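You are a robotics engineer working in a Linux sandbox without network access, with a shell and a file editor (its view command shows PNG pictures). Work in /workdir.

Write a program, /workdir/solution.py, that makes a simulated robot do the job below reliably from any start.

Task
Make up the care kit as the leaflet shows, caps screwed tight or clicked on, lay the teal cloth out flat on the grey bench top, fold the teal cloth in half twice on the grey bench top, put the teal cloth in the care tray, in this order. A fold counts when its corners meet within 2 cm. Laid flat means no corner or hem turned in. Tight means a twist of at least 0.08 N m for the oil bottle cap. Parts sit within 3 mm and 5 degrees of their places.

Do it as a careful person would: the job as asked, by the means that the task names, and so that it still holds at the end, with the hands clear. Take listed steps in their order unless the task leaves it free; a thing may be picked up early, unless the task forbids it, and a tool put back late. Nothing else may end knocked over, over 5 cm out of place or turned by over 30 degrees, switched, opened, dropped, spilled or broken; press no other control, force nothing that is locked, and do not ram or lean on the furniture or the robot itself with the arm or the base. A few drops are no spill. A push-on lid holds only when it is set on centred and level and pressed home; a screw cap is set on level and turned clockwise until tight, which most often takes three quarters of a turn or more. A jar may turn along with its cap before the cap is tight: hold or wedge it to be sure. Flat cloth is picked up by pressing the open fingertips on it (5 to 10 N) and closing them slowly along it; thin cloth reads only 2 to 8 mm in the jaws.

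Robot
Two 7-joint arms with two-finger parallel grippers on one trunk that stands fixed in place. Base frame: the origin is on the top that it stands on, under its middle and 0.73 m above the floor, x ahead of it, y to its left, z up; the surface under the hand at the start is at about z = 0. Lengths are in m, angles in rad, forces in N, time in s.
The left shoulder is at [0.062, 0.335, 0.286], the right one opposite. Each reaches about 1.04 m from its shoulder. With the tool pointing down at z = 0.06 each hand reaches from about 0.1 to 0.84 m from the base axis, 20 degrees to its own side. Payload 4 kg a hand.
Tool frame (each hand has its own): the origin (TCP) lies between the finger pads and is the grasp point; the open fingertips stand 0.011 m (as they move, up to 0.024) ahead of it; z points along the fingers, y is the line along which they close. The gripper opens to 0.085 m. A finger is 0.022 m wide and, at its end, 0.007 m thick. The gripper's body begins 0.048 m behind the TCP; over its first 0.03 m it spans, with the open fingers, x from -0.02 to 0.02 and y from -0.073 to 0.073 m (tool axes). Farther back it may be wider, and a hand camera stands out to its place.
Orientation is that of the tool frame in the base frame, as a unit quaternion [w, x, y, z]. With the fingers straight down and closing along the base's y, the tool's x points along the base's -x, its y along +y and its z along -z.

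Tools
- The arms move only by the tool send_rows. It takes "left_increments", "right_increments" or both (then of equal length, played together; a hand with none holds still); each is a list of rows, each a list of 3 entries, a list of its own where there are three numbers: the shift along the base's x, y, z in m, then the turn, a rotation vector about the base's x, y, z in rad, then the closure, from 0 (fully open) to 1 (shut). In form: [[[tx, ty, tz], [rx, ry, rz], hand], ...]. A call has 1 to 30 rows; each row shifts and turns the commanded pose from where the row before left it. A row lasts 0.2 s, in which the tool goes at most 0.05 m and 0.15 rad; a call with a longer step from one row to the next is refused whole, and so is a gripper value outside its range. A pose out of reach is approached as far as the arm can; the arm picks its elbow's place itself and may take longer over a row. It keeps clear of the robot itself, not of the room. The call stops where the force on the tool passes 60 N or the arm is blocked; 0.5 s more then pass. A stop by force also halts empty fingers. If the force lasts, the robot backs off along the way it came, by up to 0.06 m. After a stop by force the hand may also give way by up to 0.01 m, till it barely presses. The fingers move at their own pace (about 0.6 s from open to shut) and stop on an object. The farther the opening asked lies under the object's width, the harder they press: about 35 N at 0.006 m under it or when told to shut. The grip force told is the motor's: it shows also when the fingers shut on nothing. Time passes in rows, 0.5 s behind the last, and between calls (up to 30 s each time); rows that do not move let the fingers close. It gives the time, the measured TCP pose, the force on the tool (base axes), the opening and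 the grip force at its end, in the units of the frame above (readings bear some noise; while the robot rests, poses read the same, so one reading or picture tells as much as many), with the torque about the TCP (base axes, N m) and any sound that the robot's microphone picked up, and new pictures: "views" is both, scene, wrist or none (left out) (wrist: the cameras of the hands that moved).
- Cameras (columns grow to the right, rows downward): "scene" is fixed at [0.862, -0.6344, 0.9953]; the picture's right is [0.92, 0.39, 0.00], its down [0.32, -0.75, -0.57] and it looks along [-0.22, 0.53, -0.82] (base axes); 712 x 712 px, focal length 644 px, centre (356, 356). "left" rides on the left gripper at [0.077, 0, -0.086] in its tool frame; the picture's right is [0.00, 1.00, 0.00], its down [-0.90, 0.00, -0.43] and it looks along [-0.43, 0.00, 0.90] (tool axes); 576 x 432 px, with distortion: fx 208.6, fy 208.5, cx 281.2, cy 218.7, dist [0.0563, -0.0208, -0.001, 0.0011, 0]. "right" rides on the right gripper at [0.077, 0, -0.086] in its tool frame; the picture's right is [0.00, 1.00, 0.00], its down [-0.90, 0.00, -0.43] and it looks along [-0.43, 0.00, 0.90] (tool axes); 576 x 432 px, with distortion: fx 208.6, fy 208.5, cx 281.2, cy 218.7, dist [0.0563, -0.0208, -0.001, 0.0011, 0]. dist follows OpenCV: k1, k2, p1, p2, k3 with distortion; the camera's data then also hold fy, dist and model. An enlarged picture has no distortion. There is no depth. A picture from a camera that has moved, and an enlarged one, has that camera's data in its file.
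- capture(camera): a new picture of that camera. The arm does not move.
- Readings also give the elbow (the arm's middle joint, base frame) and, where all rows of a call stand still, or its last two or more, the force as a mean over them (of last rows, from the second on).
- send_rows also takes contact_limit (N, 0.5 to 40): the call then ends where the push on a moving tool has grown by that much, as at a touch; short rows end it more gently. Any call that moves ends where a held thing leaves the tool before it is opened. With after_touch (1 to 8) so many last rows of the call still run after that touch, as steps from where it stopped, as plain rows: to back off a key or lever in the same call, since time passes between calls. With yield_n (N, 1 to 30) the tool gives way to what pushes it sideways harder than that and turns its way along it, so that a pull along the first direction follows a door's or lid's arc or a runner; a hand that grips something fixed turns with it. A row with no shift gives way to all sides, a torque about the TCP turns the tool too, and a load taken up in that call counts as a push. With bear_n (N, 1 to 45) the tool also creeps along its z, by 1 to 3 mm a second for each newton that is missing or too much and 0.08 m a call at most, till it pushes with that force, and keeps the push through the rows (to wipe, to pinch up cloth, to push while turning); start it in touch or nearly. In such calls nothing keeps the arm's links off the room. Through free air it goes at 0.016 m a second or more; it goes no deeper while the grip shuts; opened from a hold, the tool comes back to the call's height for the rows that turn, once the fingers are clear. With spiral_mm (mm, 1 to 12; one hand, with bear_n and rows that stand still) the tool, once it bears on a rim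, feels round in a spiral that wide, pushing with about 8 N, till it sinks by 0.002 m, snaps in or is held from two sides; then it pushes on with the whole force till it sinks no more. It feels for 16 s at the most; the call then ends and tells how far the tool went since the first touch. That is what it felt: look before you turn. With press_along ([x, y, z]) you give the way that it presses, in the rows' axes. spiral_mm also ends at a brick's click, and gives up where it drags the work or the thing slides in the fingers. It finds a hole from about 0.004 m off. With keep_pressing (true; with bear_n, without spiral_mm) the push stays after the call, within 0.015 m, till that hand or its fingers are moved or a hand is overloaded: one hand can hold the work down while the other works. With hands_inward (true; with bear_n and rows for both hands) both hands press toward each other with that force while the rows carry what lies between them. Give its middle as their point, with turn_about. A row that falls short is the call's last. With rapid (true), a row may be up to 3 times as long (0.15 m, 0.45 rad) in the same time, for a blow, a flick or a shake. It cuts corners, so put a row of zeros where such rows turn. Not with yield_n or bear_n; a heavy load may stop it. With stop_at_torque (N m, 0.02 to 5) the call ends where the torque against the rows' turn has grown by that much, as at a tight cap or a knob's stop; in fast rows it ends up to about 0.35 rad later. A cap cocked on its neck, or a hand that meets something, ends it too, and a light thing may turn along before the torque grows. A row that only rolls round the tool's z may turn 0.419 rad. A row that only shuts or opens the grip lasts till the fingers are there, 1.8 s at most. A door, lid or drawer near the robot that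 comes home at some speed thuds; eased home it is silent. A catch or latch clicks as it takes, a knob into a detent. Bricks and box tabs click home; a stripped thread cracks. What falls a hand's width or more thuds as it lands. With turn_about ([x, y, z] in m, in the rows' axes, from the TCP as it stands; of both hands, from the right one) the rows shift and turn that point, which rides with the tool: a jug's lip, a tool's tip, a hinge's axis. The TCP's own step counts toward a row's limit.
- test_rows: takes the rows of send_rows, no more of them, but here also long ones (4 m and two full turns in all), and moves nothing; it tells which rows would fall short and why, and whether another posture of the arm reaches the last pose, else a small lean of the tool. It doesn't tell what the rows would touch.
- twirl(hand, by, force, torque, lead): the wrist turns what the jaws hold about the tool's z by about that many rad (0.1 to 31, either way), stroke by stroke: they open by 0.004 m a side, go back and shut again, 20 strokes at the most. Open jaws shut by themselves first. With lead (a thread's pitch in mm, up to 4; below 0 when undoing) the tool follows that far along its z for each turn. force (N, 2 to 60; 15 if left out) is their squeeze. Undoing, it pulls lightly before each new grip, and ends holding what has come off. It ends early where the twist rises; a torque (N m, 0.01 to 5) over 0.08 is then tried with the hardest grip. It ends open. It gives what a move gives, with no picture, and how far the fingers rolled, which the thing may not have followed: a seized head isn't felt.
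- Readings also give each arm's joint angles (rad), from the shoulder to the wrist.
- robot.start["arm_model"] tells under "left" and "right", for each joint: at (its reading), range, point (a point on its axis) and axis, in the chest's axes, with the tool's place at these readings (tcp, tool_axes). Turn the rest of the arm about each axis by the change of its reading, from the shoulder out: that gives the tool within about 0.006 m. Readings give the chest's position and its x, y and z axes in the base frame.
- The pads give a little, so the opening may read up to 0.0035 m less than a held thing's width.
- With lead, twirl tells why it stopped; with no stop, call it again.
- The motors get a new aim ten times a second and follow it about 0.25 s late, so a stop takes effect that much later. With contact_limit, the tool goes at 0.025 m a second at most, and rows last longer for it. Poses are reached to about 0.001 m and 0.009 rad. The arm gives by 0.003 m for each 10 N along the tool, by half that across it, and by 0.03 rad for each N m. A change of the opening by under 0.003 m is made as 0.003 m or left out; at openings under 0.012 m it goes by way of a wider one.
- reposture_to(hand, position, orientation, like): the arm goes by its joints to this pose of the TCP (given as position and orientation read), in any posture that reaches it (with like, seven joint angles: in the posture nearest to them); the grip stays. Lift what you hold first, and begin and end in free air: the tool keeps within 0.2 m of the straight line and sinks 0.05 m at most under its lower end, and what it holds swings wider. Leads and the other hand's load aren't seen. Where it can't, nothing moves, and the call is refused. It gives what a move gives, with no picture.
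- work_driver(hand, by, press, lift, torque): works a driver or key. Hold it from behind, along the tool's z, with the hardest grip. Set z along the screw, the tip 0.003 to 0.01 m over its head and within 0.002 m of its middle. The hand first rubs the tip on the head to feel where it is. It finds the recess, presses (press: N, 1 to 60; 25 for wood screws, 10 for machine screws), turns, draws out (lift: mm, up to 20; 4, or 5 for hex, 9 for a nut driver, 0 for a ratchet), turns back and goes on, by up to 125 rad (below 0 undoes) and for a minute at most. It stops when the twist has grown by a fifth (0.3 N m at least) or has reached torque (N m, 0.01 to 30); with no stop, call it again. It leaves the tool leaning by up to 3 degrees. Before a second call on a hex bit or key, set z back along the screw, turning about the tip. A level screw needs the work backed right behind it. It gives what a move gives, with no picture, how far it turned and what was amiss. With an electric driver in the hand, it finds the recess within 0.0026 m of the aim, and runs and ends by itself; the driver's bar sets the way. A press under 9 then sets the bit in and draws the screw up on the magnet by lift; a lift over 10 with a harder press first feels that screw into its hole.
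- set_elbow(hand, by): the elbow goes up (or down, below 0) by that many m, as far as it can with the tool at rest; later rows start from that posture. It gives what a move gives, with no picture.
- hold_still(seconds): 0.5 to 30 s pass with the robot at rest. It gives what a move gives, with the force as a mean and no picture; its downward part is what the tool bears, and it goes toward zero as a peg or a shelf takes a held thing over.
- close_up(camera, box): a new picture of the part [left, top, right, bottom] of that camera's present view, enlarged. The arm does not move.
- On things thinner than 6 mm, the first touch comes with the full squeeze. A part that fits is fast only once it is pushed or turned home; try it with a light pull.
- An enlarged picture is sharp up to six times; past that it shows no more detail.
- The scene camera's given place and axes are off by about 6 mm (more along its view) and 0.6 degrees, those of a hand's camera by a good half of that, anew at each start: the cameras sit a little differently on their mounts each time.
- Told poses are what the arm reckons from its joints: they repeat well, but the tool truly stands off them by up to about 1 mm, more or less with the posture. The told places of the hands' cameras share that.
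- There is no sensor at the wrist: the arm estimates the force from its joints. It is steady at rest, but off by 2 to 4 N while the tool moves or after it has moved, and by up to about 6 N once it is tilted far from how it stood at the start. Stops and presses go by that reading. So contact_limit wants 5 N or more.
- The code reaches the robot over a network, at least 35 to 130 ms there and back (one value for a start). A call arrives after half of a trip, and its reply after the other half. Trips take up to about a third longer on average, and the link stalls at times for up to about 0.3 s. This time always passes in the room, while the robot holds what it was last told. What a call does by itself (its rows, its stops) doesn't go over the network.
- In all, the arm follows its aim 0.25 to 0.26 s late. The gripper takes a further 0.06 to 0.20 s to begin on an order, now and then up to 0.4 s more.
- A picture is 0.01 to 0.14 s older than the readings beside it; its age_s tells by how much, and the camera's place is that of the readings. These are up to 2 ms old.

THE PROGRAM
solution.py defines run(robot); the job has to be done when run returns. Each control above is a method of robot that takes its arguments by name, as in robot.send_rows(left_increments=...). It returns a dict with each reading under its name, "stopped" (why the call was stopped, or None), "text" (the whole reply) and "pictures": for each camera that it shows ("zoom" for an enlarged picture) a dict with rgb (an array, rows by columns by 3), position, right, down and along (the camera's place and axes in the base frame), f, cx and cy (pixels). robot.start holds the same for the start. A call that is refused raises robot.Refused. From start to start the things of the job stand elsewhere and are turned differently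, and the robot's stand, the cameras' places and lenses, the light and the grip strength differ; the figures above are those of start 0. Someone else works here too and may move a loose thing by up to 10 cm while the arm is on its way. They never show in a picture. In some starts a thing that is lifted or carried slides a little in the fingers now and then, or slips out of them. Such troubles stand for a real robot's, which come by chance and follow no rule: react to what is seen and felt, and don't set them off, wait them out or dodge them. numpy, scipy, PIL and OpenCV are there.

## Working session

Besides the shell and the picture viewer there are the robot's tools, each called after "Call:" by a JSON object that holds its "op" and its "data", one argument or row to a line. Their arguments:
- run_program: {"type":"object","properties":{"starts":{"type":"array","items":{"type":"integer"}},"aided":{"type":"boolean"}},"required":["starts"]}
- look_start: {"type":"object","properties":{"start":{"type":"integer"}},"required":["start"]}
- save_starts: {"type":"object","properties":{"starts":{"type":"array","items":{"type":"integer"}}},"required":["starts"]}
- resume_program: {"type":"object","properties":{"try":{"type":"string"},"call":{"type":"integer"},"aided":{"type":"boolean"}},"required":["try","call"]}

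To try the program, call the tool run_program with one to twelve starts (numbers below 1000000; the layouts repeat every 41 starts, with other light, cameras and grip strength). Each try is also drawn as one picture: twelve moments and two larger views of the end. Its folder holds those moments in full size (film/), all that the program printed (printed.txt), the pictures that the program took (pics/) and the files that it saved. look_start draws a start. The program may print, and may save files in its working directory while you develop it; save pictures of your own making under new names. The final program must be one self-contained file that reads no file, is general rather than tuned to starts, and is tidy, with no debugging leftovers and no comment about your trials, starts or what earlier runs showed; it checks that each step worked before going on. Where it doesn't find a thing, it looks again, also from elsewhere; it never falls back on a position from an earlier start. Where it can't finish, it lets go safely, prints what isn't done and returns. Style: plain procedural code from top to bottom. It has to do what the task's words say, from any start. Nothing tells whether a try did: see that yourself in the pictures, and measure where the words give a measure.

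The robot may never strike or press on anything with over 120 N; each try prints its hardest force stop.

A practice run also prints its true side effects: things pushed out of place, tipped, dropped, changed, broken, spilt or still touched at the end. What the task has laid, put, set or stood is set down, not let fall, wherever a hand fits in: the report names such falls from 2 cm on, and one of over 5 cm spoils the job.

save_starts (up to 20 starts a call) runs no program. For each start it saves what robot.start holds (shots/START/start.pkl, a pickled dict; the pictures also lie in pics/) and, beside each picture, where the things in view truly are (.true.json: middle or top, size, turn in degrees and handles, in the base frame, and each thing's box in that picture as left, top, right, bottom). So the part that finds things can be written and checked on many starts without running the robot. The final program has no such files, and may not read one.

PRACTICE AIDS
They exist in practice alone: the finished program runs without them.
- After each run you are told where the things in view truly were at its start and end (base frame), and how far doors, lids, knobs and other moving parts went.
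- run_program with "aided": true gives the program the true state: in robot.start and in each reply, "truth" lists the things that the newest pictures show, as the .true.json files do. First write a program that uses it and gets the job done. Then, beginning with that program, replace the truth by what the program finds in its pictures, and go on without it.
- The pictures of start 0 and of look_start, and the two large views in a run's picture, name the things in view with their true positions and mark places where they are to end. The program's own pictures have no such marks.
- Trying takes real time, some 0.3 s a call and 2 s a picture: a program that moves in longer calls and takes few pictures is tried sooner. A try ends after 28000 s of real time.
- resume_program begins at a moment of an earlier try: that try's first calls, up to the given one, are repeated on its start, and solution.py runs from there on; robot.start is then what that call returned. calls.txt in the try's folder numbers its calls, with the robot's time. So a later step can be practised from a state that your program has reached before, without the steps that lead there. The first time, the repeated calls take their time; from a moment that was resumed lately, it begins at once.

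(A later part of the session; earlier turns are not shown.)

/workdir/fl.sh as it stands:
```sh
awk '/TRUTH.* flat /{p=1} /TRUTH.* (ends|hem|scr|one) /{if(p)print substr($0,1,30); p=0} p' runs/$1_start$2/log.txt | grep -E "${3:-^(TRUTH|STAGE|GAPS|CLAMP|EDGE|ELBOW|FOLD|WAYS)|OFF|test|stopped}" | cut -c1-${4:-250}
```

View /workdir/tmp/m.png

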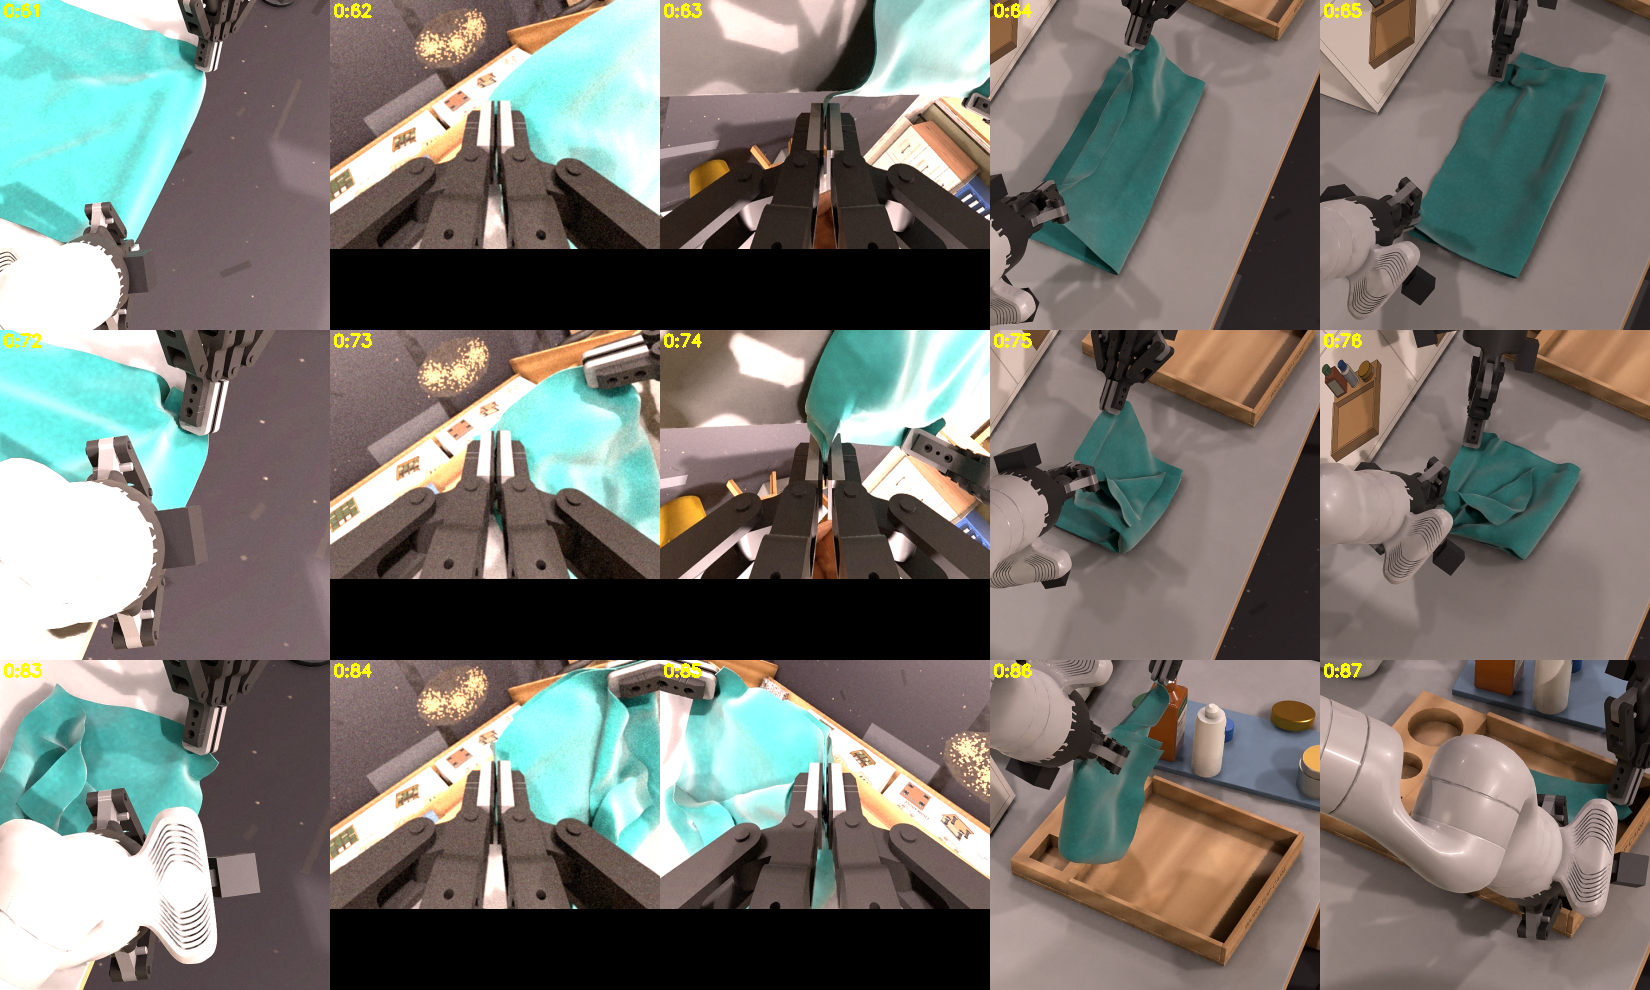

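```bash
cd /workdir && ls runs/033_start0 | head -120 | tr '\n' ' '; cat src/z_dev.py; ls runs/033_start0/pics | wc -l; ls runs/033_start0/pics | tail -20
```

```text
calls.txt d008_01_plan.png d011_02_plan.png d014_03_plan.png d017_04_plan.png d018_05_plan.png d019_06_plan.png d020_07_plan.png d021_08_plan.png d021_09_plan.png d022_10_plan.png d023_11_plan.png d024_12_plan.png d025_13_plan.png d026_14_plan.png d028_15_plan.png d031_16_plan.png d033_17_plan.png d033_18_plan.png d036_19_plan.png d037_20_plan.png d038_21_plan.png d039_22_plan.png d040_23_plan.png d040_24_plan.png d041_25_plan.png d042_26_plan.png d043_27_plan.png d044_28_plan.png d045_29_plan.png d047_30_plan.png d050_31_plan.png d050_32_plan.png d053_33_plan.png d054_34_plan.png d055_35_plan.png d056_36_plan.png d057_37_plan.png d057_38_plan.png d058_39_plan.png d059_40_plan.png d060_41_plan.png d068_42_plan.png d070_43_plan.png d071_44_plan.png d079_45_plan.png d081_46_plan.png d082_47_plan.png d090_48_plan.png d093_49_plan.png film film.png log.txt pics printed.txt solution.py v001.pkl v001.png v002.pkl v002.png v003.pkl v003.png v004.pkl v004.png v005.pkl v005.png v006.pkl v006.png v007.pkl v007.png v008.pkl v008.png v009.pkl v009.png v010.pkl v010.png v011.pkl v011.png v012.pkl v012.png v013.pkl v013.png v014.pkl v014.png v015.pkl v015.png v016.pkl v016.png v017.pkl v017.png v018.pkl v018.png v019.pkl v019.png v020.pkl v020.png v021.pkl v021.png v022.pkl v022.png v023.pkl v023.png v024.pkl v024.png v025.pkl v025.png v026.pkl v026.png v027.pkl v027.png v028.pkl v028.png v029.pkl v029.png v030.pkl v030.png v031.pkl v031.png v032.pkl v032.png 
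# ---- development helpers
import time, pickle, os
from PIL import Image
T0=time.time(); CNT=[0]; TRUTH={}
def fmt(x):
    if isinstance(x,np.ndarray): return str(np.round(x,4).tolist())
    if isinstance(x,(float,np.floating)): return str(round(float(x),4))
    if isinstance(x,(list,tuple)): return '('+' '.join(fmt(y) for y in x)+')'
    if isinstance(x,dict): return '{'+' '.join(str(k)+':'+fmt(y) for k,y in x.items())+'}'
    return str(x)
def log(*a):
    with open('log.txt','a') as f: f.write(' '.join(fmt(x) for x in a)+'\n')
def keep_truth(reply):
    for t in reply.get('truth') or []:
        TRUTH[t['name']+(' top' if 'top' in t and t['name']=='care tray' else '')]=t
def trace(kind,*a):
    if kind=='move':
        reply,poses=a; off={h:miss(h)>0.014 for h in poses}
        keep_truth(reply); S['clock']=reply['clock']
        extra=reply['text'].split('chest axes')[1].split('\n',1)[1:]
        log('  mv t=%.1f w=%d'%(reply['clock'],time.time()-T0),*[(h[0],len(poses[h]),S[h]['p'],'e',np.round(1000*(S[h]['p']-S[h]['aim']),1),'gap',S[h]['gap'],S[h]['squeeze'],'F',S[h]['force'],'q7',S[h]['q'][6],'OFF' if off[h] else '') for h in poses],*[e[:400].replace('\n',' ') for e in extra if not e.startswith('stops so far') or reply['stopped']])
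    elif kind=='snap':
        reply,v=a
        keep_truth(reply)
        CNT[0]+=1; v['id']=CNT[0]
        ok,buf=cv2.imencode('.png',v['rgb'][...,::-1]); open('v%03d.png'%CNT[0],'wb').write(buf.tobytes())
        pickle.dump(dict({k:x for k,x in v.items() if k!='rgb'},truth=dict(TRUTH)),open('v%03d.pkl'%CNT[0],'wb'))
        log('  snap',CNT[0],v['camera'])
    elif kind=='test':
        if 'every row' not in a[0]: log('  test',a[0][:330].replace('\n',' '))
    elif kind=='found':
        n=a[0]; t=TRUTH.get(TN[n])
        if n not in S['things']: log('NOTFOUND',*a)
        else:
            c,R=S['things'][n]
            log('found',n,a[1],middle_of(n,c,R),'tilt %.1f yaw %.0f'%(np.degrees(np.arccos(min(1,R[2,2]))),np.degrees(bearing(R[:,0]))),*(('err',np.round(1000*(middle_of(n,c,R)-t['centre']),1),t['tilt'],t['yaw']) if t else ()))
    elif kind=='survey':
        log('SURVEY t=%d'%(time.time()-T0),[(n,np.round(np.array(off_seat(n))*(1000,1000,57),1)) for n in S['placed'][-1:] if n in S['things']])
    elif kind=='stage':
        snap('scene',a[1],a[2]); C=np.array(TRUTH['teal cloth']['own_corners']) if 'teal cloth' in TRUTH else None
        if C is not None: log('STAGE',a[0],CNT[0],np.round(1000*C).astype(int).tolist(),np.round(1000*np.sort([norm(C[i]-C[j]) for i in range(4) for j in range(i)])).astype(int).tolist())
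    elif kind=='img':
        Image.fromarray(a[1]).save('d%03d_%s.png'%(CNT[0],a[0]))
    else: log(kind,*a)
IDS={(0.4754, 0.432, 0.3127): 0, (0.3919, 0.5143, 0.3505): 1, (0.4647, 0.5045, 0.2773): 2, (0.3949, 0.3744, 0.3131): 3, (0.4372, 0.4503, 0.3449): 4, (0.4168, 0.3496, 0.292): 5, (0.4627, 0.4927, 0.2627): 6, (0.4794, 0.5658, 0.2987): 7, (0.442, 0.4768, 0.2466): 8, (0.4069, 0.477, 0.3294): 9, (0.4994, 0.4907, 0.326): 10, (0.4241, 0.5352, 0.335): 11, (0.4317, 0.4536, 0.2793): 12, (0.516, 0.4579, 0.2992): 13, (0.4185, 0.4665, 0.3023): 14, (0.4406, 0.4909, 0.2819): 15, (0.4945, 0.5117, 0.2654): 16, (0.4664, 0.5258, 0.2838): 17, (0.2601, 0.7613, 0.2477): 18, (0.4245, 0.4613, 0.2662): 19, (0.4976, 0.4952, 0.251): 20, (0.4447, 0.4432, 0.2562): 21, (0.3929, 0.427, 0.3225): 22, (0.4583, 0.5027, 0.334): 23, (0.4159, 0.4688, 0.2643): 24, (0.4575, 0.5974, 0.2679): 25, (0.4112, 0.4731, 0.278): 26, (0.3949, 0.4362, 0.3239): 27, (0.4059, 0.4524, 0.288): 28, (0.3978, 0.3708, 0.3398): 29}
def start_id(): return IDS.get(tuple(S["robot"].start["left_position"]),-1)

def dev_begin(robot):
    if 'left_position' not in robot.start or 'right_position' not in robot.start: robot.start.update(robot.hold_still(seconds=0.5))
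    begin(robot); keep_truth(robot.start); S['sid']=start_id()
    if not all(c in (robot.start.get('pictures') or {}) for c in ('left','right','scene')):
        pics={}
        for c in ('left','right','scene'):
            r=note(robot.capture(camera=c)); pics[c]=r['pictures'][c]; keep_truth(r)
        S['first']=dict(note(robot.hold_still(seconds=0.5)),pictures=pics)
    for h in HANDS:
        if S[h]['gap']<0.012: S[h]['grip']=1.0
class Enough(Exception): pass
def show(P,marks=(),text=''):
    v=S['dbg']; centre=at(P.mean(0),0); centre=free_middle() if centre[1]<0.15 else centre; half=0.24
    img,_=plan_view(v,centre,half,0.003); img=np.clip(img*(130/max(np.median(img[img>0]),1)),0,255).astype(np.uint8)
    def px(k): q=((vec(*k[:2])-centre[:2]+half)*1000).astype(int); return int(q[1]),int(q[0])
    t=TRUTH.get('teal cloth'); text='%d %s A%.2f'%(S['sid'],text,spread(P))
    for q in P[::6]: cv2.circle(img,px(q),1,(255,255,255),-1)
    if t:
        for i,k in enumerate(t['own_corners']):
            cv2.circle(img,px(k),4,(255,0,0),2); cv2.putText(img,'%d'%i,(px(k)[0]+5,px(k)[1]),0,0.8,(255,255,0),2)
        C=np.array(t['own_corners']); d=np.sort([norm(C[i]-C[j]) for i in range(4) for j in range(i)])
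        log('TRUTH',text,t['lies_open'],t['top_z'],'pairs',np.round(1000*d),t['own_corners']); text+=' o%.2f'%(t['lies_open'])
    for m in marks: cv2.circle(img,px(m),9,(255,255,255),3)
    img=np.ascontiguousarray(img[20:460]); cv2.putText(img,text,(3,435),0,0.9,(255,255,255),2)
    S['shown']=S.get('shown',0)+1
    trace('img','%02d_plan'%S['shown'],img)
    if (S.get('clock',0)>S.get('until',1e9) or time.time()-T0>S.get('wall',1e9)) and text.split()[1] in ('ends','hem','scr','one'): raise Enough()
def drawn(v,name,c,R):
    img=v['rgb'].copy(); P,n=edges_of(name)(c,R,v)
    for u in project(v,c+P@R.T):
        if in_picture(v,u): img[int(round(u[1])),int(round(u[0]))]=(0,255,0)
    return img
TN={OIL:'worktop oil bottle',SOAP:'wood soap bottle',TIN:'beeswax tin',OIL_CAP:'oil bottle cap',SOAP_CAP:'soap bottle cap',LID:'beeswax tin lid'}

def run_no():
    import re
    m=re.findall(r'(\d\d\d)_',os.getcwd()); return int(m[-1]) if m else -1
192
404_zoom.json
404_zoom.png
405_zoom.json
405_zoom.png
410_zoom.json
410_zoom.png
412_zoom.json
412_zoom.png
413_zoom.json
413_zoom.png
414_zoom.json
414_zoom.png
417_zoom.json
417_zoom.png
418_zoom.json
418_zoom.png
420_zoom.json
420_zoom.png
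422_zoom.json
422_zoom.png
```

```bash
cd /workdir && cat src/a_core.py; sed -n 1,80p src/b_sight.py
```

```text
import itertools

import numpy as np
import cv2
from scipy import ndimage
from scipy.optimize import least_squares
from scipy.spatial.transform import Rotation

HANDS = ("left", "right")
EX, EY, EZ = np.eye(3)
OPEN = 0.085
SIDE_OF = {"left": 1, "right": -1}
S = {}


class Failed(Exception):
    """A step could not be done."""


# ---------------------------------------------------------------- geometry

def vec(*a):
    return np.array(a, float)


def norm(v):
    return float(np.linalg.norm(v))


def unit(v):
    return np.asarray(v, float) / max(norm(v), 1e-12)


def rot(v):
    return cv2.Rodrigues(np.array(v, float))[0]


def rotvec(R):
    return Rotation.from_matrix(R).as_rotvec()


def wrap(a):
    return (a + np.pi) % (2 * np.pi) - np.pi


def heading(a):
    return vec(np.cos(a), np.sin(a), 0)


def bearing(v):
    return float(np.arctan2(v[1], v[0]))


def at(p, z):
    return vec(p[0], p[1], z)


def frame(z, y):
    """Axes (as columns) with the given z and with y as near to the given one as can be."""
    z = unit(z)
    x = unit(np.cross(y, z))
    return np.column_stack([x, np.cross(z, x), z])


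def down(yaw, lean=0.0):
    """Tool pointing down, its camera looking along the heading yaw; lean swings the fingers that way."""
    return frame(-EZ * np.cos(lean) + heading(yaw) * np.sin(lean), heading(yaw + np.pi / 2))


def yaw_of(R):
    return bearing(R[:, 1]) - np.pi / 2


# ---------------------------------------------------------------- motion

def note(reply):
    """Keeps the readings of a reply, and what was heard."""
    S["heard"] += " ".join(line for line in reply.get("text", "").split("\n") if line.startswith("heard"))
    for h in HANDS:
        if h + "_position" in reply:
            w, x, y, z = reply[h + "_orientation"]
            S[h].update(p=vec(*reply[h + "_position"]), R=Rotation.from_quat([x, y, z, w]).as_matrix(),
                        gap=reply[h + "_finger_gap"], force=vec(*reply[h + "_contact_force"]),
                        q=vec(*reply[h + "_joint angles"]), squeeze=reply[h + "_grip_force"], elbow=vec(*reply[h + "_elbow"]))
    return reply


def resync(h):
    """Takes the measured pose as the commanded one."""
    S[h].update(aim=S[h]["p"].copy(), aim_R=S[h]["R"].copy())


def begin(robot):
    S.update(robot=robot, first=robot.start, left={}, right={}, scene={}, things={}, placed=[], held=None, heard="")
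    note(robot.start)
    for h in HANDS:
        S[h]["grip"] = closure(S[h]["gap"])
        resync(h)


def closure(gap):
    return float(np.clip(1 - gap / OPEN, 0, 1))


def reach_of_tips(gap):
    """How far the fingertips stand ahead of the TCP."""
    return 0.024 - 0.013 * (gap / OPEN) ** 2.6


def shoulder(h):
    return vec(0.06, 0.33 * SIDE_OF[h], 0.286)


def turn_between(h, p0, R0, roll, p1, R1):
    """Splits a turn into a swing of the tool's z and a roll round it that the last wrist joint allows."""
    axis = np.cross(R0[:, 2], R1[:, 2])
    swing = unit(axis) * np.arctan2(norm(axis), R0[:, 2] @ R1[:, 2])
    twist = float(rotvec((rot(swing) @ R0).T @ R1)[2])
    swept = wrap(bearing(p1 - 0.31 * R1[:, 2] - shoulder(h)) - bearing(p0 - 0.31 * R0[:, 2] - shoulder(h)))
    ends = [(roll + SIDE_OF[h] * (t + swept), t) for t in (twist, twist - 2 * np.pi, twist + 2 * np.pi)]
    end, twist = min(ends, key=lambda e: 20 * max(0, abs(e[0]) - 3.0) + abs(e[1]))
    return swing, twist, end


def roll_along(h, poses):
    """The largest angle of the last wrist joint, and all its turning, on a way through these poses."""
    p, R, roll = S[h]["aim"], S[h]["aim_R"], S[h]["q"][6]
    most, turns = 0.0, []
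    for p1, R1 in poses:
        _, twist, roll = turn_between(h, p, R, roll, p1, R1)
        p, R, most = p1, R1, max(most, abs(roll))
        turns.append(abs(twist))
    return most, turns


def arm_span(h, p, R):
    """From the shoulder to the wrist."""
    return norm(p - 0.31 * R[:, 2] - shoulder(h))


def leaned(h, p, R, axis=None, span=0.69):
    """The axes R, leaned no more than it takes to reach p with a bent elbow."""
    if axis is None:
        axis = unit(np.cross(p - shoulder(h), EZ))
    options = [rot(axis * a) @ R for a in sorted(np.radians(np.arange(-40, 41, 2)), key=abs)]
    return min(options, key=lambda option: max(arm_span(h, p, option), span))


def rows_for(legs, coarse=False):
    """Poses for legs such as {"left": (position, axes, gap), "speed": m a second}; None keeps what is.

    With "direct" a hand rolls the short way whatever its wrist's angle; with "ease" its fingers move by degrees.
    """
    hands = [h for h in HANDS if any(h in leg for leg in legs)]
    state = {h: [S[h]["aim"], S[h]["aim_R"], S[h]["grip"], S[h]["q"][6]] for h in hands}
    poses = {h: [] for h in hands}
    for leg in legs:
        parts, n = {}, leg.get("rows", 1)
        for h in hands:
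            p0, R0, g0, roll = state[h]
            p1, R1, gap = (tuple(leg.get(h, ())) + (None,) * 3)[:3]
            p1, R1 = (p0 if p1 is None else vec(*p1)), (R0 if R1 is None else R1)
            g1 = g0 if gap is None else closure(gap)
            swing, twist, roll = turn_between(h, p0, R0, 0.0 if leg.get("direct") else roll, p1, R1)
            n = max(n, norm(p1 - p0) / (0.2 * leg.get("speed", 0.24)), np.hypot(norm(swing), twist) / 0.147)
            parts[h], state[h] = (p0, p1, R0, swing, twist, g0, g1), [p1, R1, g1, roll]
        n = int(np.ceil(min(n / 6, 4) if coarse else n - 1e-6))
        for h, (p0, p1, R0, swing, twist, g0, g1) in parts.items():
            for t in np.arange(1, n + 1) / n:
                g = g0 + t * (g1 - g0) if leg.get("ease") else g1
                poses[h].append((p0 + t * (p1 - p0), rot(t * swing) @ R0 @ rot(EZ * t * twist), g))
    return poses


def increments(poses):
    rows = {}
    for h, path in poses.items():
        before = [(S[h]["aim"], S[h]["aim_R"], 0)] + path
        rows[h + "_increments"] = [[(p - p0).tolist(), rotvec(R @ R0.T).tolist(), float(np.clip(g, 0, 1))]
                                   for (p0, R0, _), (p, R, g) in zip(before, path)]
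    return rows


def reachable(*legs):
    try:
        text = S["robot"].test_rows(**increments(rows_for(legs, coarse=True)))["text"]
    except S["robot"].Refused as refusal:
        text = "fall short " + str(refusal)
    trace("test", text)
    return "fall short" not in text


def miss(h):
    """How far the hand is from its commanded pose, a turn counting as the way it makes 0.15 m off."""
    return max(norm(S[h]["p"] - S[h]["aim"]), 0.15 * norm(rotvec(S[h]["R"] @ S[h]["aim_R"].T)))


def move(*legs, **options):
    """Plays the legs one after the other; gives the last reply, with "done" if nothing stopped them."""
    poses = rows_for(legs)
    count = len(next(iter(poses.values())))
    for first in range(0, count, 30):
        part = {h: path[first:first + 30] for h, path in poses.items()}
        reply = note(S["robot"].send_rows(**increments(part), **options))
        for h, path in part.items():
            S[h].update(zip(("aim", "aim_R", "grip"), path[-1]))
        if not reply["stopped"] and "bear_n" not in options and max(map(miss, part)) > 0.003:
            reply = note(S["robot"].send_rows(**increments({h: path[-1:] for h, path in part.items()})))
        reply["done"] = not reply["stopped"] and ("bear_n" in options or max(map(miss, part)) < 0.014)
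        trace("move", reply, poses)
        for h in part:
            if reply["stopped"] or "bear_n" in options or (miss(h) > 0.002 and norm(S[h]["force"]) < 8):
                resync(h)
        if not reply["done"]:
            break
    return reply


def done(reply):
    return reply["done"]


def go(h, p=None, R=None, gap=None, speed=0.24, **options):
    return move({h: (p, R, gap), "speed": speed}, **options)


# ---------------------------------------------------------------- pictures

def view_of(camera, pic):
    """A picture with its camera's place, corrected by what is known of the mount."""
    v = dict(rgb=pic["rgb"], camera=camera, f=pic["f"], fy=pic.get("fy", pic["f"]), cx=pic["cx"], cy=pic["cy"],
             dist=pic.get("dist"), told_p=vec(*pic["position"]),
             told_R=Rotation.from_matrix(np.column_stack([pic["right"], pic["down"], pic["along"]])).as_matrix())
    if camera in HANDS:
        v.update(tcp=S[camera]["p"].copy(), tool=S[camera]["R"].copy(), gap=S[camera]["gap"])
    return mounted(v, S[camera].get("mount", np.zeros(6)))


def mounted(v, mount):
    return dict(v, p=v["told_p"] + v["told_R"] @ mount[:3], R=v["told_R"] @ rot(mount[3:]))


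def project(v, points):
    q = (np.asarray(points, float) - v["p"]) @ v["R"]
    z = np.maximum(q[..., 2], 1e-3)
    x, y = q[..., 0] / z, q[..., 1] / z
    if v["dist"] is not None:
        k1, k2, p1, p2, _ = v["dist"]
        r2 = np.minimum(x * x + y * y, 3.0)
        s = 1 + k1 * r2 + k2 * r2 * r2
        x, y = x * s + 2 * p1 * x * y + p2 * (r2 + 2 * x * x), y * s + p1 * (r2 + 2 * y * y) + 2 * p2 * x * y
    return np.stack([v["f"] * x + v["cx"] - 0.5, v["fy"] * y + v["cy"] - 0.5], -1)


def ray(v, pixel):
    return unit(v["R"] @ vec((pixel[0] + 0.5 - v["cx"]) / v["f"], (pixel[1] + 0.5 - v["cy"]) / v["fy"], 1))


def camera_now(camera):
    """The camera's whole view as it stands now, without a picture."""
    first = S["first"]
    v = view_of(camera, first["pictures"][camera])
    if camera in HANDS:
        w, x, y, z = first[camera + "_orientation"]
        turn = S[camera]["R"] @ Rotation.from_quat([x, y, z, w]).as_matrix().T
        v["told_p"] = S[camera]["p"] + turn @ (v["told_p"] - vec(*first[camera + "_position"]))
        v["told_R"] = turn @ v["told_R"]
    return mounted(v, np.zeros(6))


def snap(camera, centre, radius, height=None):
    """An enlarged picture of a ball round centre, or of a drum of that half height."""
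    v = camera_now(camera)
    if height is None:
        across = frame(centre - v["p"], v["R"][:, 1])
        rim = [centre + radius * across @ heading(a) for a in np.arange(12) * np.pi / 6]
    else:
        rim = [centre + radius * heading(a) + EZ * z for a in np.arange(12) * np.pi / 6 for z in (-height, height)]
    uv = project(v, rim)
    size = vec(v["rgb"].shape[1], v["rgb"].shape[0])
    low, high = np.clip(uv.min(0), 0, size), np.clip(uv.max(0), 0, size)
    half = np.minimum(np.maximum((high - low) / 2, size / 12), size / 2)
    middle = np.clip((low + high) / 2, half, size - half)
    box = [int(round(b)) for b in (*(middle - half), *(middle + half))]
    reply = note(S["robot"].close_up(camera=camera, box=box))
    v = view_of(camera, reply["pictures"]["zoom"])
    trace("snap", reply, v)
    return v


def hand_for_eye(h, eye, R):
    """Where the TCP has to be for the hand's camera to be at eye."""
    return vec(*eye) - R @ vec(0.077, 0, -0.086)


def plan_view(v, centre, half, z=0.0, pitch=0.001, image=None):
    """The picture redrawn on the level z: rows run along x, columns along y. Also gives what was in view."""
    n = int(round(2 * half / pitch))
    steps = (np.arange(n) + 0.5) * pitch - half
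    x, y = np.meshgrid(centre[0] + steps, centre[1] + steps, indexing="ij")
    uv = project(v, np.stack([x, y, np.full_like(x, z)], -1)).astype(np.float32)
    image = v["rgb"] if image is None else image
    seen = cv2.remap(np.ones(image.shape[:2], np.uint8), uv[..., 0], uv[..., 1], cv2.INTER_NEAREST) > 0
    return cv2.remap(image, uv[..., 0], uv[..., 1], cv2.INTER_LINEAR), seen


# ---------------------------------------------------------------- fitting shapes to pictures

def rings(*levels, square=0.0):
    """The corners of a convex piece, from (height, radius) pairs in mm; square pushes each quarter outward."""
    a = (np.arange(48) + 0.5) * np.pi / 24
    x, y = np.cos(a), np.sin(a)
    return np.vstack([np.column_stack([r * x + square * np.sign(x), r * y + square * np.sign(y), z + 0 * a])
                      for z, r in levels]) / 1000


def along_loop(points, way, step):
    """Points at even steps round a closed loop, measured along its image "way"; gives their segments too."""
    run = np.r_[0, np.cumsum(np.linalg.norm(np.roll(way, -1, 0) - way, axis=1))]
    place = np.interp(np.arange(step / 2, run[-1], step), run, np.arange(len(run)))
    k = place.astype(int) % len(points)
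    return points[k] + (place % 1)[:, None] * (np.roll(points, -1, 0) - points)[k], k


def hull_in(v, points):
    """The outline of a convex piece in a picture: its corners' numbers, their pixels and the outward normals."""
    uv = project(v, points)
    order = cv2.convexHull(uv.astype(np.float32), returnPoints=False)[:, 0]
    sides = np.roll(uv[order], -1, 0) - uv[order]
    return order, uv[order], sides[:, ::-1] * (1, -1) / (np.linalg.norm(sides, axis=1)[:, None] + 1e-9)


def covered(pixels, hull, margin):
    _, uv, normals = hull
    return (pixels @ normals.T - (uv * normals).sum(1)).max(1) < margin


def silhouette(pieces, c, R, v):
    """Points of a thing's outline in its own frame, with the outward normals in the picture."""
    hulls = [hull_in(v, c + piece @ R.T) for piece in pieces]
    step = max(2.0, 0.0015 * v["f"] / norm(c - v["p"]))
    points, normals = [], []
    for piece, hull in zip(pieces, hulls):
        P, k = along_loop(piece[hull[0]], hull[1], step)
        keep = np.ones(len(P), bool)
        for other in hulls:
            if other is not hull and np.ptp(piece[:, 2]) > 0:
                keep &= ~covered(project(v, c + P @ R.T), other, 0.2)
        points.append(P[keep])
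        normals.append(hull[2][k][keep])
    return np.vstack(points), np.vstack(normals)


def sample(image, uv):
    return cv2.remap(image, uv.astype(np.float32), None, cv2.INTER_LINEAR, borderMode=cv2.BORDER_REPLICATE)


def in_picture(v, uv, margin=3):
    return ((uv > margin) & (uv < vec(*v["rgb"].shape[1::-1]) - margin - 1)).all(-1)


def smooth(v):
    if "smooth" not in v:
        v["smooth"] = cv2.GaussianBlur(v["rgb"].astype(np.float32), (0, 0), 0.7)
    return v["smooth"]


def nearest_edges(image, uv, normals, reach):
    """Looks across each pixel for a strong edge nearby; gives the way to it and how clear it is, from 0 to 1."""
    step = max(0.5, reach / 16)
    offsets = np.arange(-int(reach / step) - 3, int(reach / step) + 4) * step
    line = sample(image, uv[:, None] + offsets[:, None] * normals[:, None])
    if line.ndim == 2:
        change = np.maximum(line[:, :-4] - line[:, 4:], 0)
    else:
        jump = line[:, :-4] - line[:, 4:]
        change = np.linalg.norm(jump - 0.5 * jump.mean(2, keepdims=True), axis=2)
    before, here, after = change[:, :-2], change[:, 1:-1], change[:, 2:]
    merit = np.sqrt(here) * ((here >= before) & (here >= after)) * (1 - 0.6 * (offsets[3:-3] / reach) ** 2)
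    k = (np.arange(len(uv)), merit.argmax(1))
    shift = 0.5 * (before - after)[k] / np.minimum((before - 2 * here + after)[k], -1e-6)
    return offsets[3:-3][k[1]] + step * np.clip(shift, -1, 1), np.clip((here[k] - 3) / 12, 0, 1) * (merit[k] > 0)
```

```bash
cd /workdir && python3 - <<'E'
from PIL import Image
import numpy as np,glob,cv2
d='runs/033_start0/'
fs=['d018_05_plan.png','d038_21_plan.png','d058_39_plan.png','d060_41_plan.png']
a=np.hstack([np.array(Image.open(d+f).convert('RGB')) for f in fs])
vs=[cv2.resize(np.array(Image.open(d+'v%03d.png'%k).convert('RGB')),(480,360)) for k in (18,38,58,60)]
b=np.hstack(vs)
Image.fromarray(np.vstack([a,b])).save('tmp/m.png')
E
```

```text
(no output)
```

View /workdir/tmp/m.png

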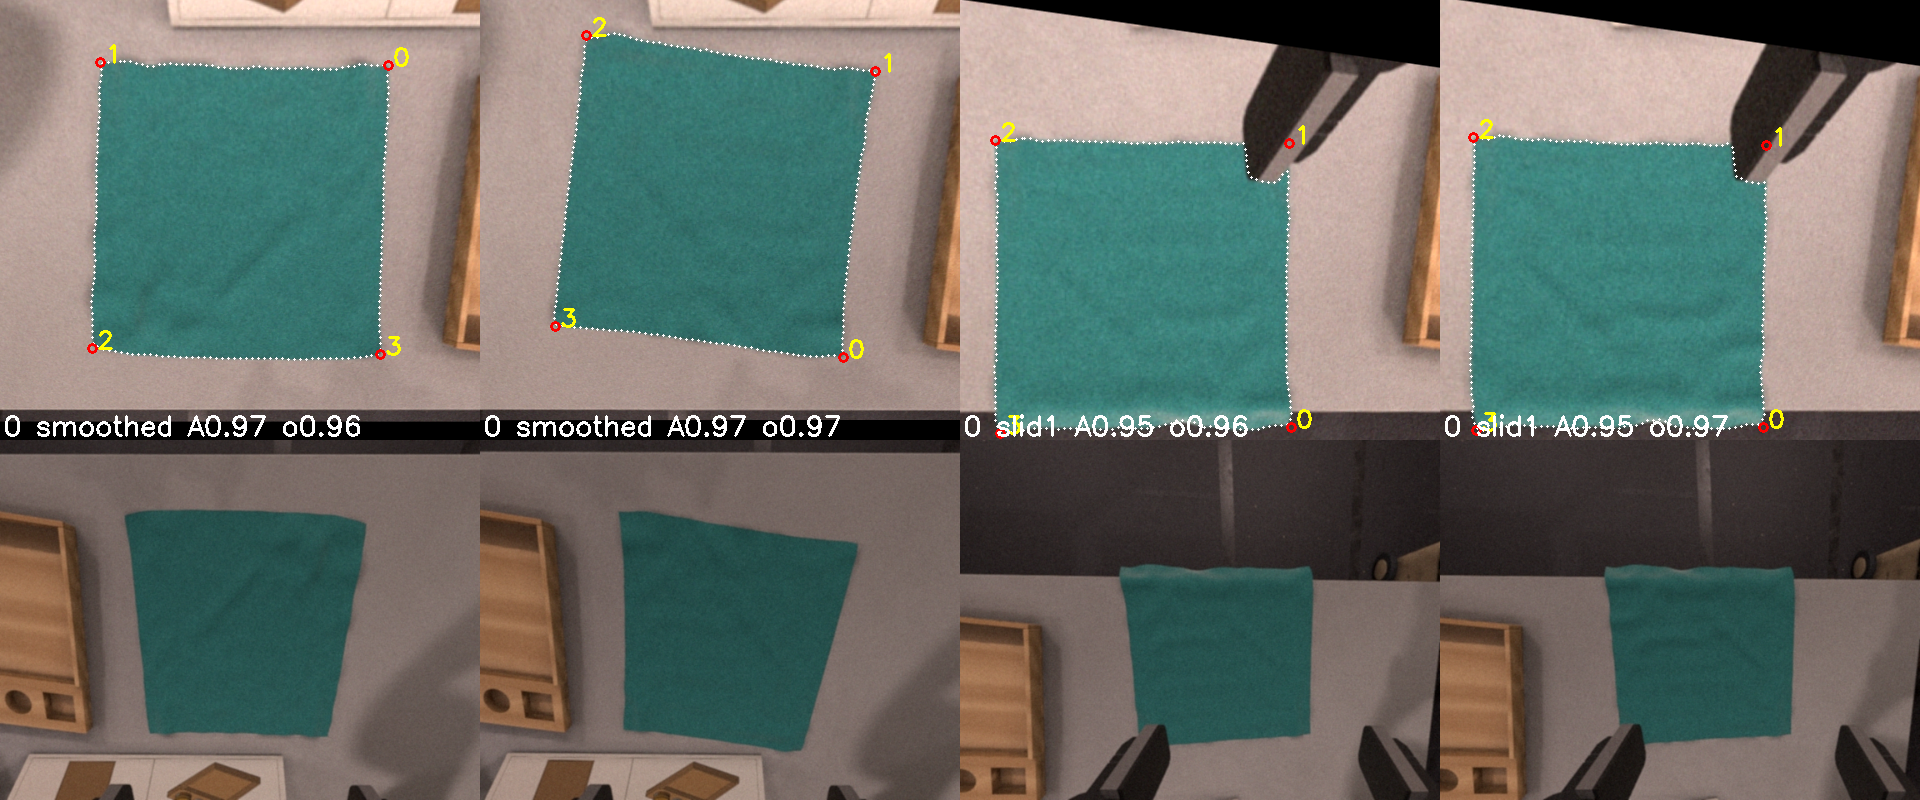

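```bash
cd /workdir && for s in 2 9 13 15 19; do echo "== $s"; ./fl.sh 033 $s '^(TRUTH|STAGE|GAPS|CLAMP|FOLD )' 190 | awk '/slid/{l=$0; next} /CLAMP/{print l} {print}' | grep -v -E "near|smoothed| scr | hem " | head -40; done; cat tmp/el.py
```

```text
== 2
TRUTH 2 flat A0.99 0.98 0.009 pairs [291.0, 292.0, 292.0, 294.0, 410.0, 417.0] ((0.711 0.109 0.001) (0.71 -0.183 0.001) (0.419 -0.179 0.005) (0.419 0.115 0.001))
TRUTH 2 slid1 A0.94 0.95 0.015 pairs [260.0, 290.0, 292.0, 294.0, 394.0, 408.0] ((0.733 0.054 0.001) (0.761 -0.234 -0.012) (0.47 -0.239 0.005) (0.473 0.055 0.001))
CLAMP [[0.755, 0.0365, 0.003], [0.755, -0.2109, 0.003]] (0.659 0.6475)
GAPS (0.0 0.0017) ([0.6, -0.5, -1.6] [-0.4, -0.4, 0.6])
STAGE clamped 32 ((738 54 3) (755 -223 21) (470 -239 5) (473 55 1)) (265 278 286 294 396 397)
TRUTH 2 missed A0.93 0.96 0.015 pairs [267.0, 287.0, 292.0, 294.0, 397.0, 409.0] ((0.74 0.052 0.001) (0.762 -0.234 -0.002) (0.47 -0.239 0.005) (0.473 0.055 0.001))
TRUTH 2 slid1 A0.94 0.95 0.015 pairs [260.0, 290.0, 292.0, 294.0, 394.0, 408.0] ((0.733 0.054 0.001) (0.761 -0.234 -0.012) (0.47 -0.239 0.005) (0.473 0.055 0.001))
CLAMP [[0.755, 0.0327, 0.003], [0.755, -0.2152, 0.003]] (0.6598 0.6478)
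GAPS (0.0017 0.0017) ([-0.1, -2.5, 1.0] [0.1, 1.8, 2.3])
STAGE clamped 34 ((748 45 19) (756 -227 24) (475 -238 5) (474 55 1)) (272 275 282 293 393 399)
FOLD [[0.755, 0.0327, 0.003], [0.755, -0.2152, 0.003]] [[0.4697, -0.0079, 0.013], [0.4744, -0.2208, 0.013]] (0.0105 0.0105)
STAGE hang 37 ((533 21 114) (531 -234 126) (464 -238 6) (481 54 1)) (129 137 255 289 293 318)
STAGE laid 38 ((477 8 28) (469 -233 33) (464 -238 6) (482 52 1)) (28 52 241 247 287 291)
TRUTH 2 fold1 A0.50 0.51 0.015 pairs [7.0, 37.0, 261.0, 268.0, 292.0, 299.0] ((0.46 0.023 0.001) (0.464 -0.245 0.003) (0.463 -0.238 0.003) (0.482 0.053 0.001))
TRUTH 2 slid2 A0.51 0.51 0.014 pairs [6.0, 35.0, 268.0, 274.0, 294.0, 300.0] ((0.732 0.078 0.003) (0.459 0.061 0.002) (0.465 0.061 0.002) (0.759 0.058 -0.006))
CLAMP [[0.755, 0.0386, 0.003], [0.755, -0.0524, 0.003]] (0.6586 0.656)
GAPS (0.0021 0.0092) ([0.7, -3.1, -1.0] [0.7, 2.8, 3.5])
STAGE clamped 45 ((740 62 29) (474 63 1) (482 64 2) (758 38 10)) (8 36 259 267 277 285)
FOLD [[0.755, 0.0386, 0.003], [0.755, -0.0524, 0.003]] [[0.4635, 0.041, 0.015], [0.4685, -0.062, 0.015]] (0.0125 0.0125)
STAGE hang 48 ((532 74 118) (474 63 2) (482 64 2) (521 37 116)) (8 39 123 126 127 130)
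STAGE laid 49 ((475 70 31) (473 63 1) (482 64 1) (458 38 21)) (9 31 31 35 38 41)
TRUTH 2 fold2 A0.27 0.28 0.017 pairs [9.0, 17.0, 24.0, 29.0, 32.0, 37.0] ((0.461 0.076 0.001) (0.473 0.064 0.001) (0.482 0.065 0.001) (0.452 0.047 0.012))
TRUTH 2 slid4 A0.28 0.28 0.016 pairs [8.0, 19.0, 26.0, 29.0, 31.0, 35.0] ((0.761 0.062 -0.005) (0.751 0.046 -0.002) (0.752 0.038 -0.002) (0.735 0.066 0.011))
CLAMP [[0.755, 0.0439, 0.003], [0.755, -0.0665, 0.003]] (0.6576 0.6537)
GAPS (0.0021 0.0053) ([0.1, -2.7, -0.3] [0.1, 1.4, 4.9])
STAGE clamped 55 ((772 38 10) (762 32 -14) (760 24 -16) (757 45 9)) (8 17 27 27 32 33)
STAGE hang 58 ((493 348 211) (499 344 138) (499 330 125) (490 363 202)) (18 19 67 73 84 88)
STAGE laid 59 ((657 361 23) (578 319 7) (594 315 7) (642 366 25)) (16 16 72 80 81 91)
TRUTH 2 end A0.28 0.28 0.059 pairs [16.0, 16.0, 79.0, 89.0, 93.0, 103.0] ((0.66 0.378 0.015) (0.574 0.321 0.007) (0.59 0.317 0.007) (0.645 0.373 0.018))
TRUTH 2 one A0.28 0.28 0.059 p
== 9
TRUTH 9 flat A0.99 0.98 0.009 pairs [287.0, 292.0, 294.0, 296.0, 410.0, 417.0] ((0.4 -0.175 0.006) (0.691 -0.158 0.001) (0.677 0.136 0.001) (0.39 0.121 0.003))
TRUTH 9 fold1 A0.96 0.94 0.028 pairs [256.0, 292.0, 295.0, 295.0, 398.0, 407.0] ((0.462 -0.243 0.007) (0.757 -0.245 -0.001) (0.732 0.049 0.001) (0.476 0.049 0.003))
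TRUTH 9 flat A0.99 0.97 0.01 pairs [288.0, 289.0, 291.0, 294.0, 402.0, 419.0] ((0.683 -0.177 0.006) (0.679 0.114 0.001) (0.385 0.118 0.001) (0.395 -0.171 0.009))
TRUTH 9 fold1 A0.97 0.96 0.015 pairs [280.0, 287.0, 289.0, 293.0, 395.0, 417.0] ((0.758 -0.244 0.003) (0.751 0.049 -0.005) (0.471 0.059 0.001) (0.47 -0.228 0.009))
TRUTH 9 flat A0.99 0.98 0.013 pairs [284.0, 292.0, 293.0, 294.0, 405.0, 418.0] ((0.756 -0.243 0.004) (0.751 0.049 -0.004) (0.467 0.059 0.001) (0.463 -0.235 0.005))
TRUTH 9 fold1 A0.97 0.95 0.023 pairs [272.0, 292.0, 294.0, 295.0, 397.0, 418.0] ((0.759 -0.245 0.003) (0.74 0.048 0.001) (0.468 0.055 0.001) (0.464 -0.237 0.006))
== 13
TRUTH 13 flat A0.99 0.98 0.007 pairs [289.0, 291.0, 294.0, 295.0, 409.0, 418.0] ((0.688 0.042 0.001) (0.682 -0.249 0.002) (0.387 -0.235 0.006) (0.394 0.054 0.001))
TRUTH 13 fold1 A0.94 0.95 0.008 pairs [278.0, 285.0, 288.0, 292.0, 397.0, 411.0] ((0.744 0.012 -0.013) (0.758 -0.273 -0.016) (0.471 -0.276 0.006) (0.466 0.016 0.001))
TRUTH 13 flat A0.99 0.98 0.007 pairs [287.0, 292.0, 294.0, 294.0, 411.0, 414.0] ((0.369 0.032 0.001) (0.661 0.062 0.003) (0.685 -0.231 0.007) (0.394 -0.254 0.001))
TRUTH 13 fold1 A0.92 0.91 0.029 pairs [249.0, 286.0, 290.0, 291.0, 382.0, 406.0] ((0.469 0.009 0.001) (0.718 0.012 0.003) (0.758 -0.276 -0.004) (0.468 -0.277 0.001))
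== 15
TRUTH 15 flat A0.99 0.99 0.008 pairs [288.0, 292.0, 295.0, 295.0, 414.0, 414.0] ((0.677 0.125 0.001) (0.389 0.114 0.001) (0.398 -0.181 0.001) (0.69 -0.17 0.001))
TRUTH 15 fold1 A0.95 0.95 0.013 pairs [276.0, 276.0, 292.0, 293.0, 398.0, 406.0] ((0.748 0.062 -0.001) (0.472 0.054 0.001) (0.474 -0.238 0.001) (0.749 -0.23 -0.026))
== 19
TRUTH 19 flat A0.98 0.96 0.009 pairs [284.0, 291.0, 292.0, 295.0, 408.0, 414.0] ((0.389 0.07 0.001) (0.394 -0.221 0.001) (0.689 -0.215 0.001) (0.673 0.077 0.001))
TRUTH 19 fold1 A0.91 0.94 0.009 pairs [271.0, 278.0, 287.0, 290.0, 397.0, 399.0] ((0.474 0.051 0.001) (0.473 -0.239 0.001) (0.75 -0.236 -0.027) (0.745 0.05 -0.009))
import sys; sys.path.insert(0,'/workdir')
import numpy as np
exec(open('/workdir/solution.py').read())
def pose(h,p,slant,roll,gap,lean):
    out = SIDE_OF[h] * EY
    z, up = -out * np.sin(slant) - EZ * np.cos(slant), EZ * np.sin(slant) - out * np.cos(slant)
    x = EX * np.cos(roll) + up * np.sin(roll)
    R = rot(-lean*EY) @ np.column_stack([x, np.cross(z, x), z])
    return p + np.sign(R[2, 1]) * R[:, 1] * gap / 2 - reach_of_tips(gap) * R[:, 2], R, gap
def elbow(p,R):
    s=vec(.0622,.3349,.286); w=p-.3095*R[:,2]; d=norm(w-s); u=(w-s)/d
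    a=(d*d+.4208**2-.3144**2)/2/d; hh=np.sqrt(max(0,.4208**2-a*a)); n=unit(EZ-u*u[2]); e=s+a*u+hh*n
    v=unit(e-s); q=vec(.164,0,.265); q[1]=s[1]+v[1]/v[0]*(.164-s[0])
    f=(w-e)@R
    return d,e,norm(np.cross(q-s,v)),np.arctan2(f[1],f[0])
def dense(gap):
    y=gap/2+.0255; a=np.arccos((y-.0132)/.0666); z=-.0775+.0666*np.sin(a); tip=z+.051
    pts=[]
    def bar(p,q,r,w):
        for t in np.linspace(0,1,25):
            for b in np.arange(12)*np.pi/6:
                c=vec(*p)+t*(vec(*q)-vec(*p))+r*vec(np.cos(b),np.sin(b))
                for x in (-w,w):
                    for s in (-1,1): pts.append((x,s*c[0],c[1]))
    bar((.0132,-.0775),(y,z),.006,.0195)
    bar((gap/2+.0035,tip-.0035),(gap/2+.0035,tip-.037),.0035,.011)
    bar((gap/2+.007,tip-.02),(y,z),.005,.0135)
    return np.vstack([pts,hand_points(gap)[78:]])
def clear(p,R,g,E=.736): return off_box(p+dense(g)@R.T,0*EZ,np.eye(3),(0,-1,-.03),(E,1,0)).min()
print('032_3',clear(*pose('left',vec(.757,.037,-.034),.85,.05,OPEN,.175)),elbow(*pose('left',vec(.757,.037,-.034),.85,.05,OPEN,.175)[:2]))
print('031 .756 s1.0',clear(*pose('left',vec(.756,.037,-.038),1.0,.3,OPEN,.08)),'.763 .7',clear(*pose('left',vec(.763,.037,-.045),.7,.2,OPEN,.08)))
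for x,slant,lean,roll,z in [(.7535,.65,.2,-.12,-.018),(.7535,.65,.2,0,-.018),(.7535,.65,.15,-.1,-.018),(.7535,.6,.15,-.1,-.02),(.7535,.7,.15,-.1,-.016),(.7535,.7,.15,-.25,-.016),(.7535,.7,.15,-.25,-.02),(.755,.7,.15,-.25,-.02),(.755,.65,.2,-.3,-.02),(.755,.65,.2,-.12,-.02),(.755,.65,.2,-.12,-.024),(.755,.65,.25,-.15,-.02),(.755,.55,.2,-.12,-.024)]:
    o=[]
    for y in (.037,-.07):
        p,R,g=pose('left',vec(x,y,z),slant,roll,OPEN,lean); d,e,c,q=elbow(p,R); o.append('span %.3f clear %.4f q7 %.2f'%(d,c,q))
    print(x,slant,lean,roll,z,o,'edge L %.4f R %.4f shut %.4f'%(clear(p,R,g),clear(*pose('right',vec(x,-.2,z),slant,roll+np.pi,OPEN,lean)),clear(*pose('right',vec(x,-.2,.003),slant,roll+np.pi,0,lean))))
```

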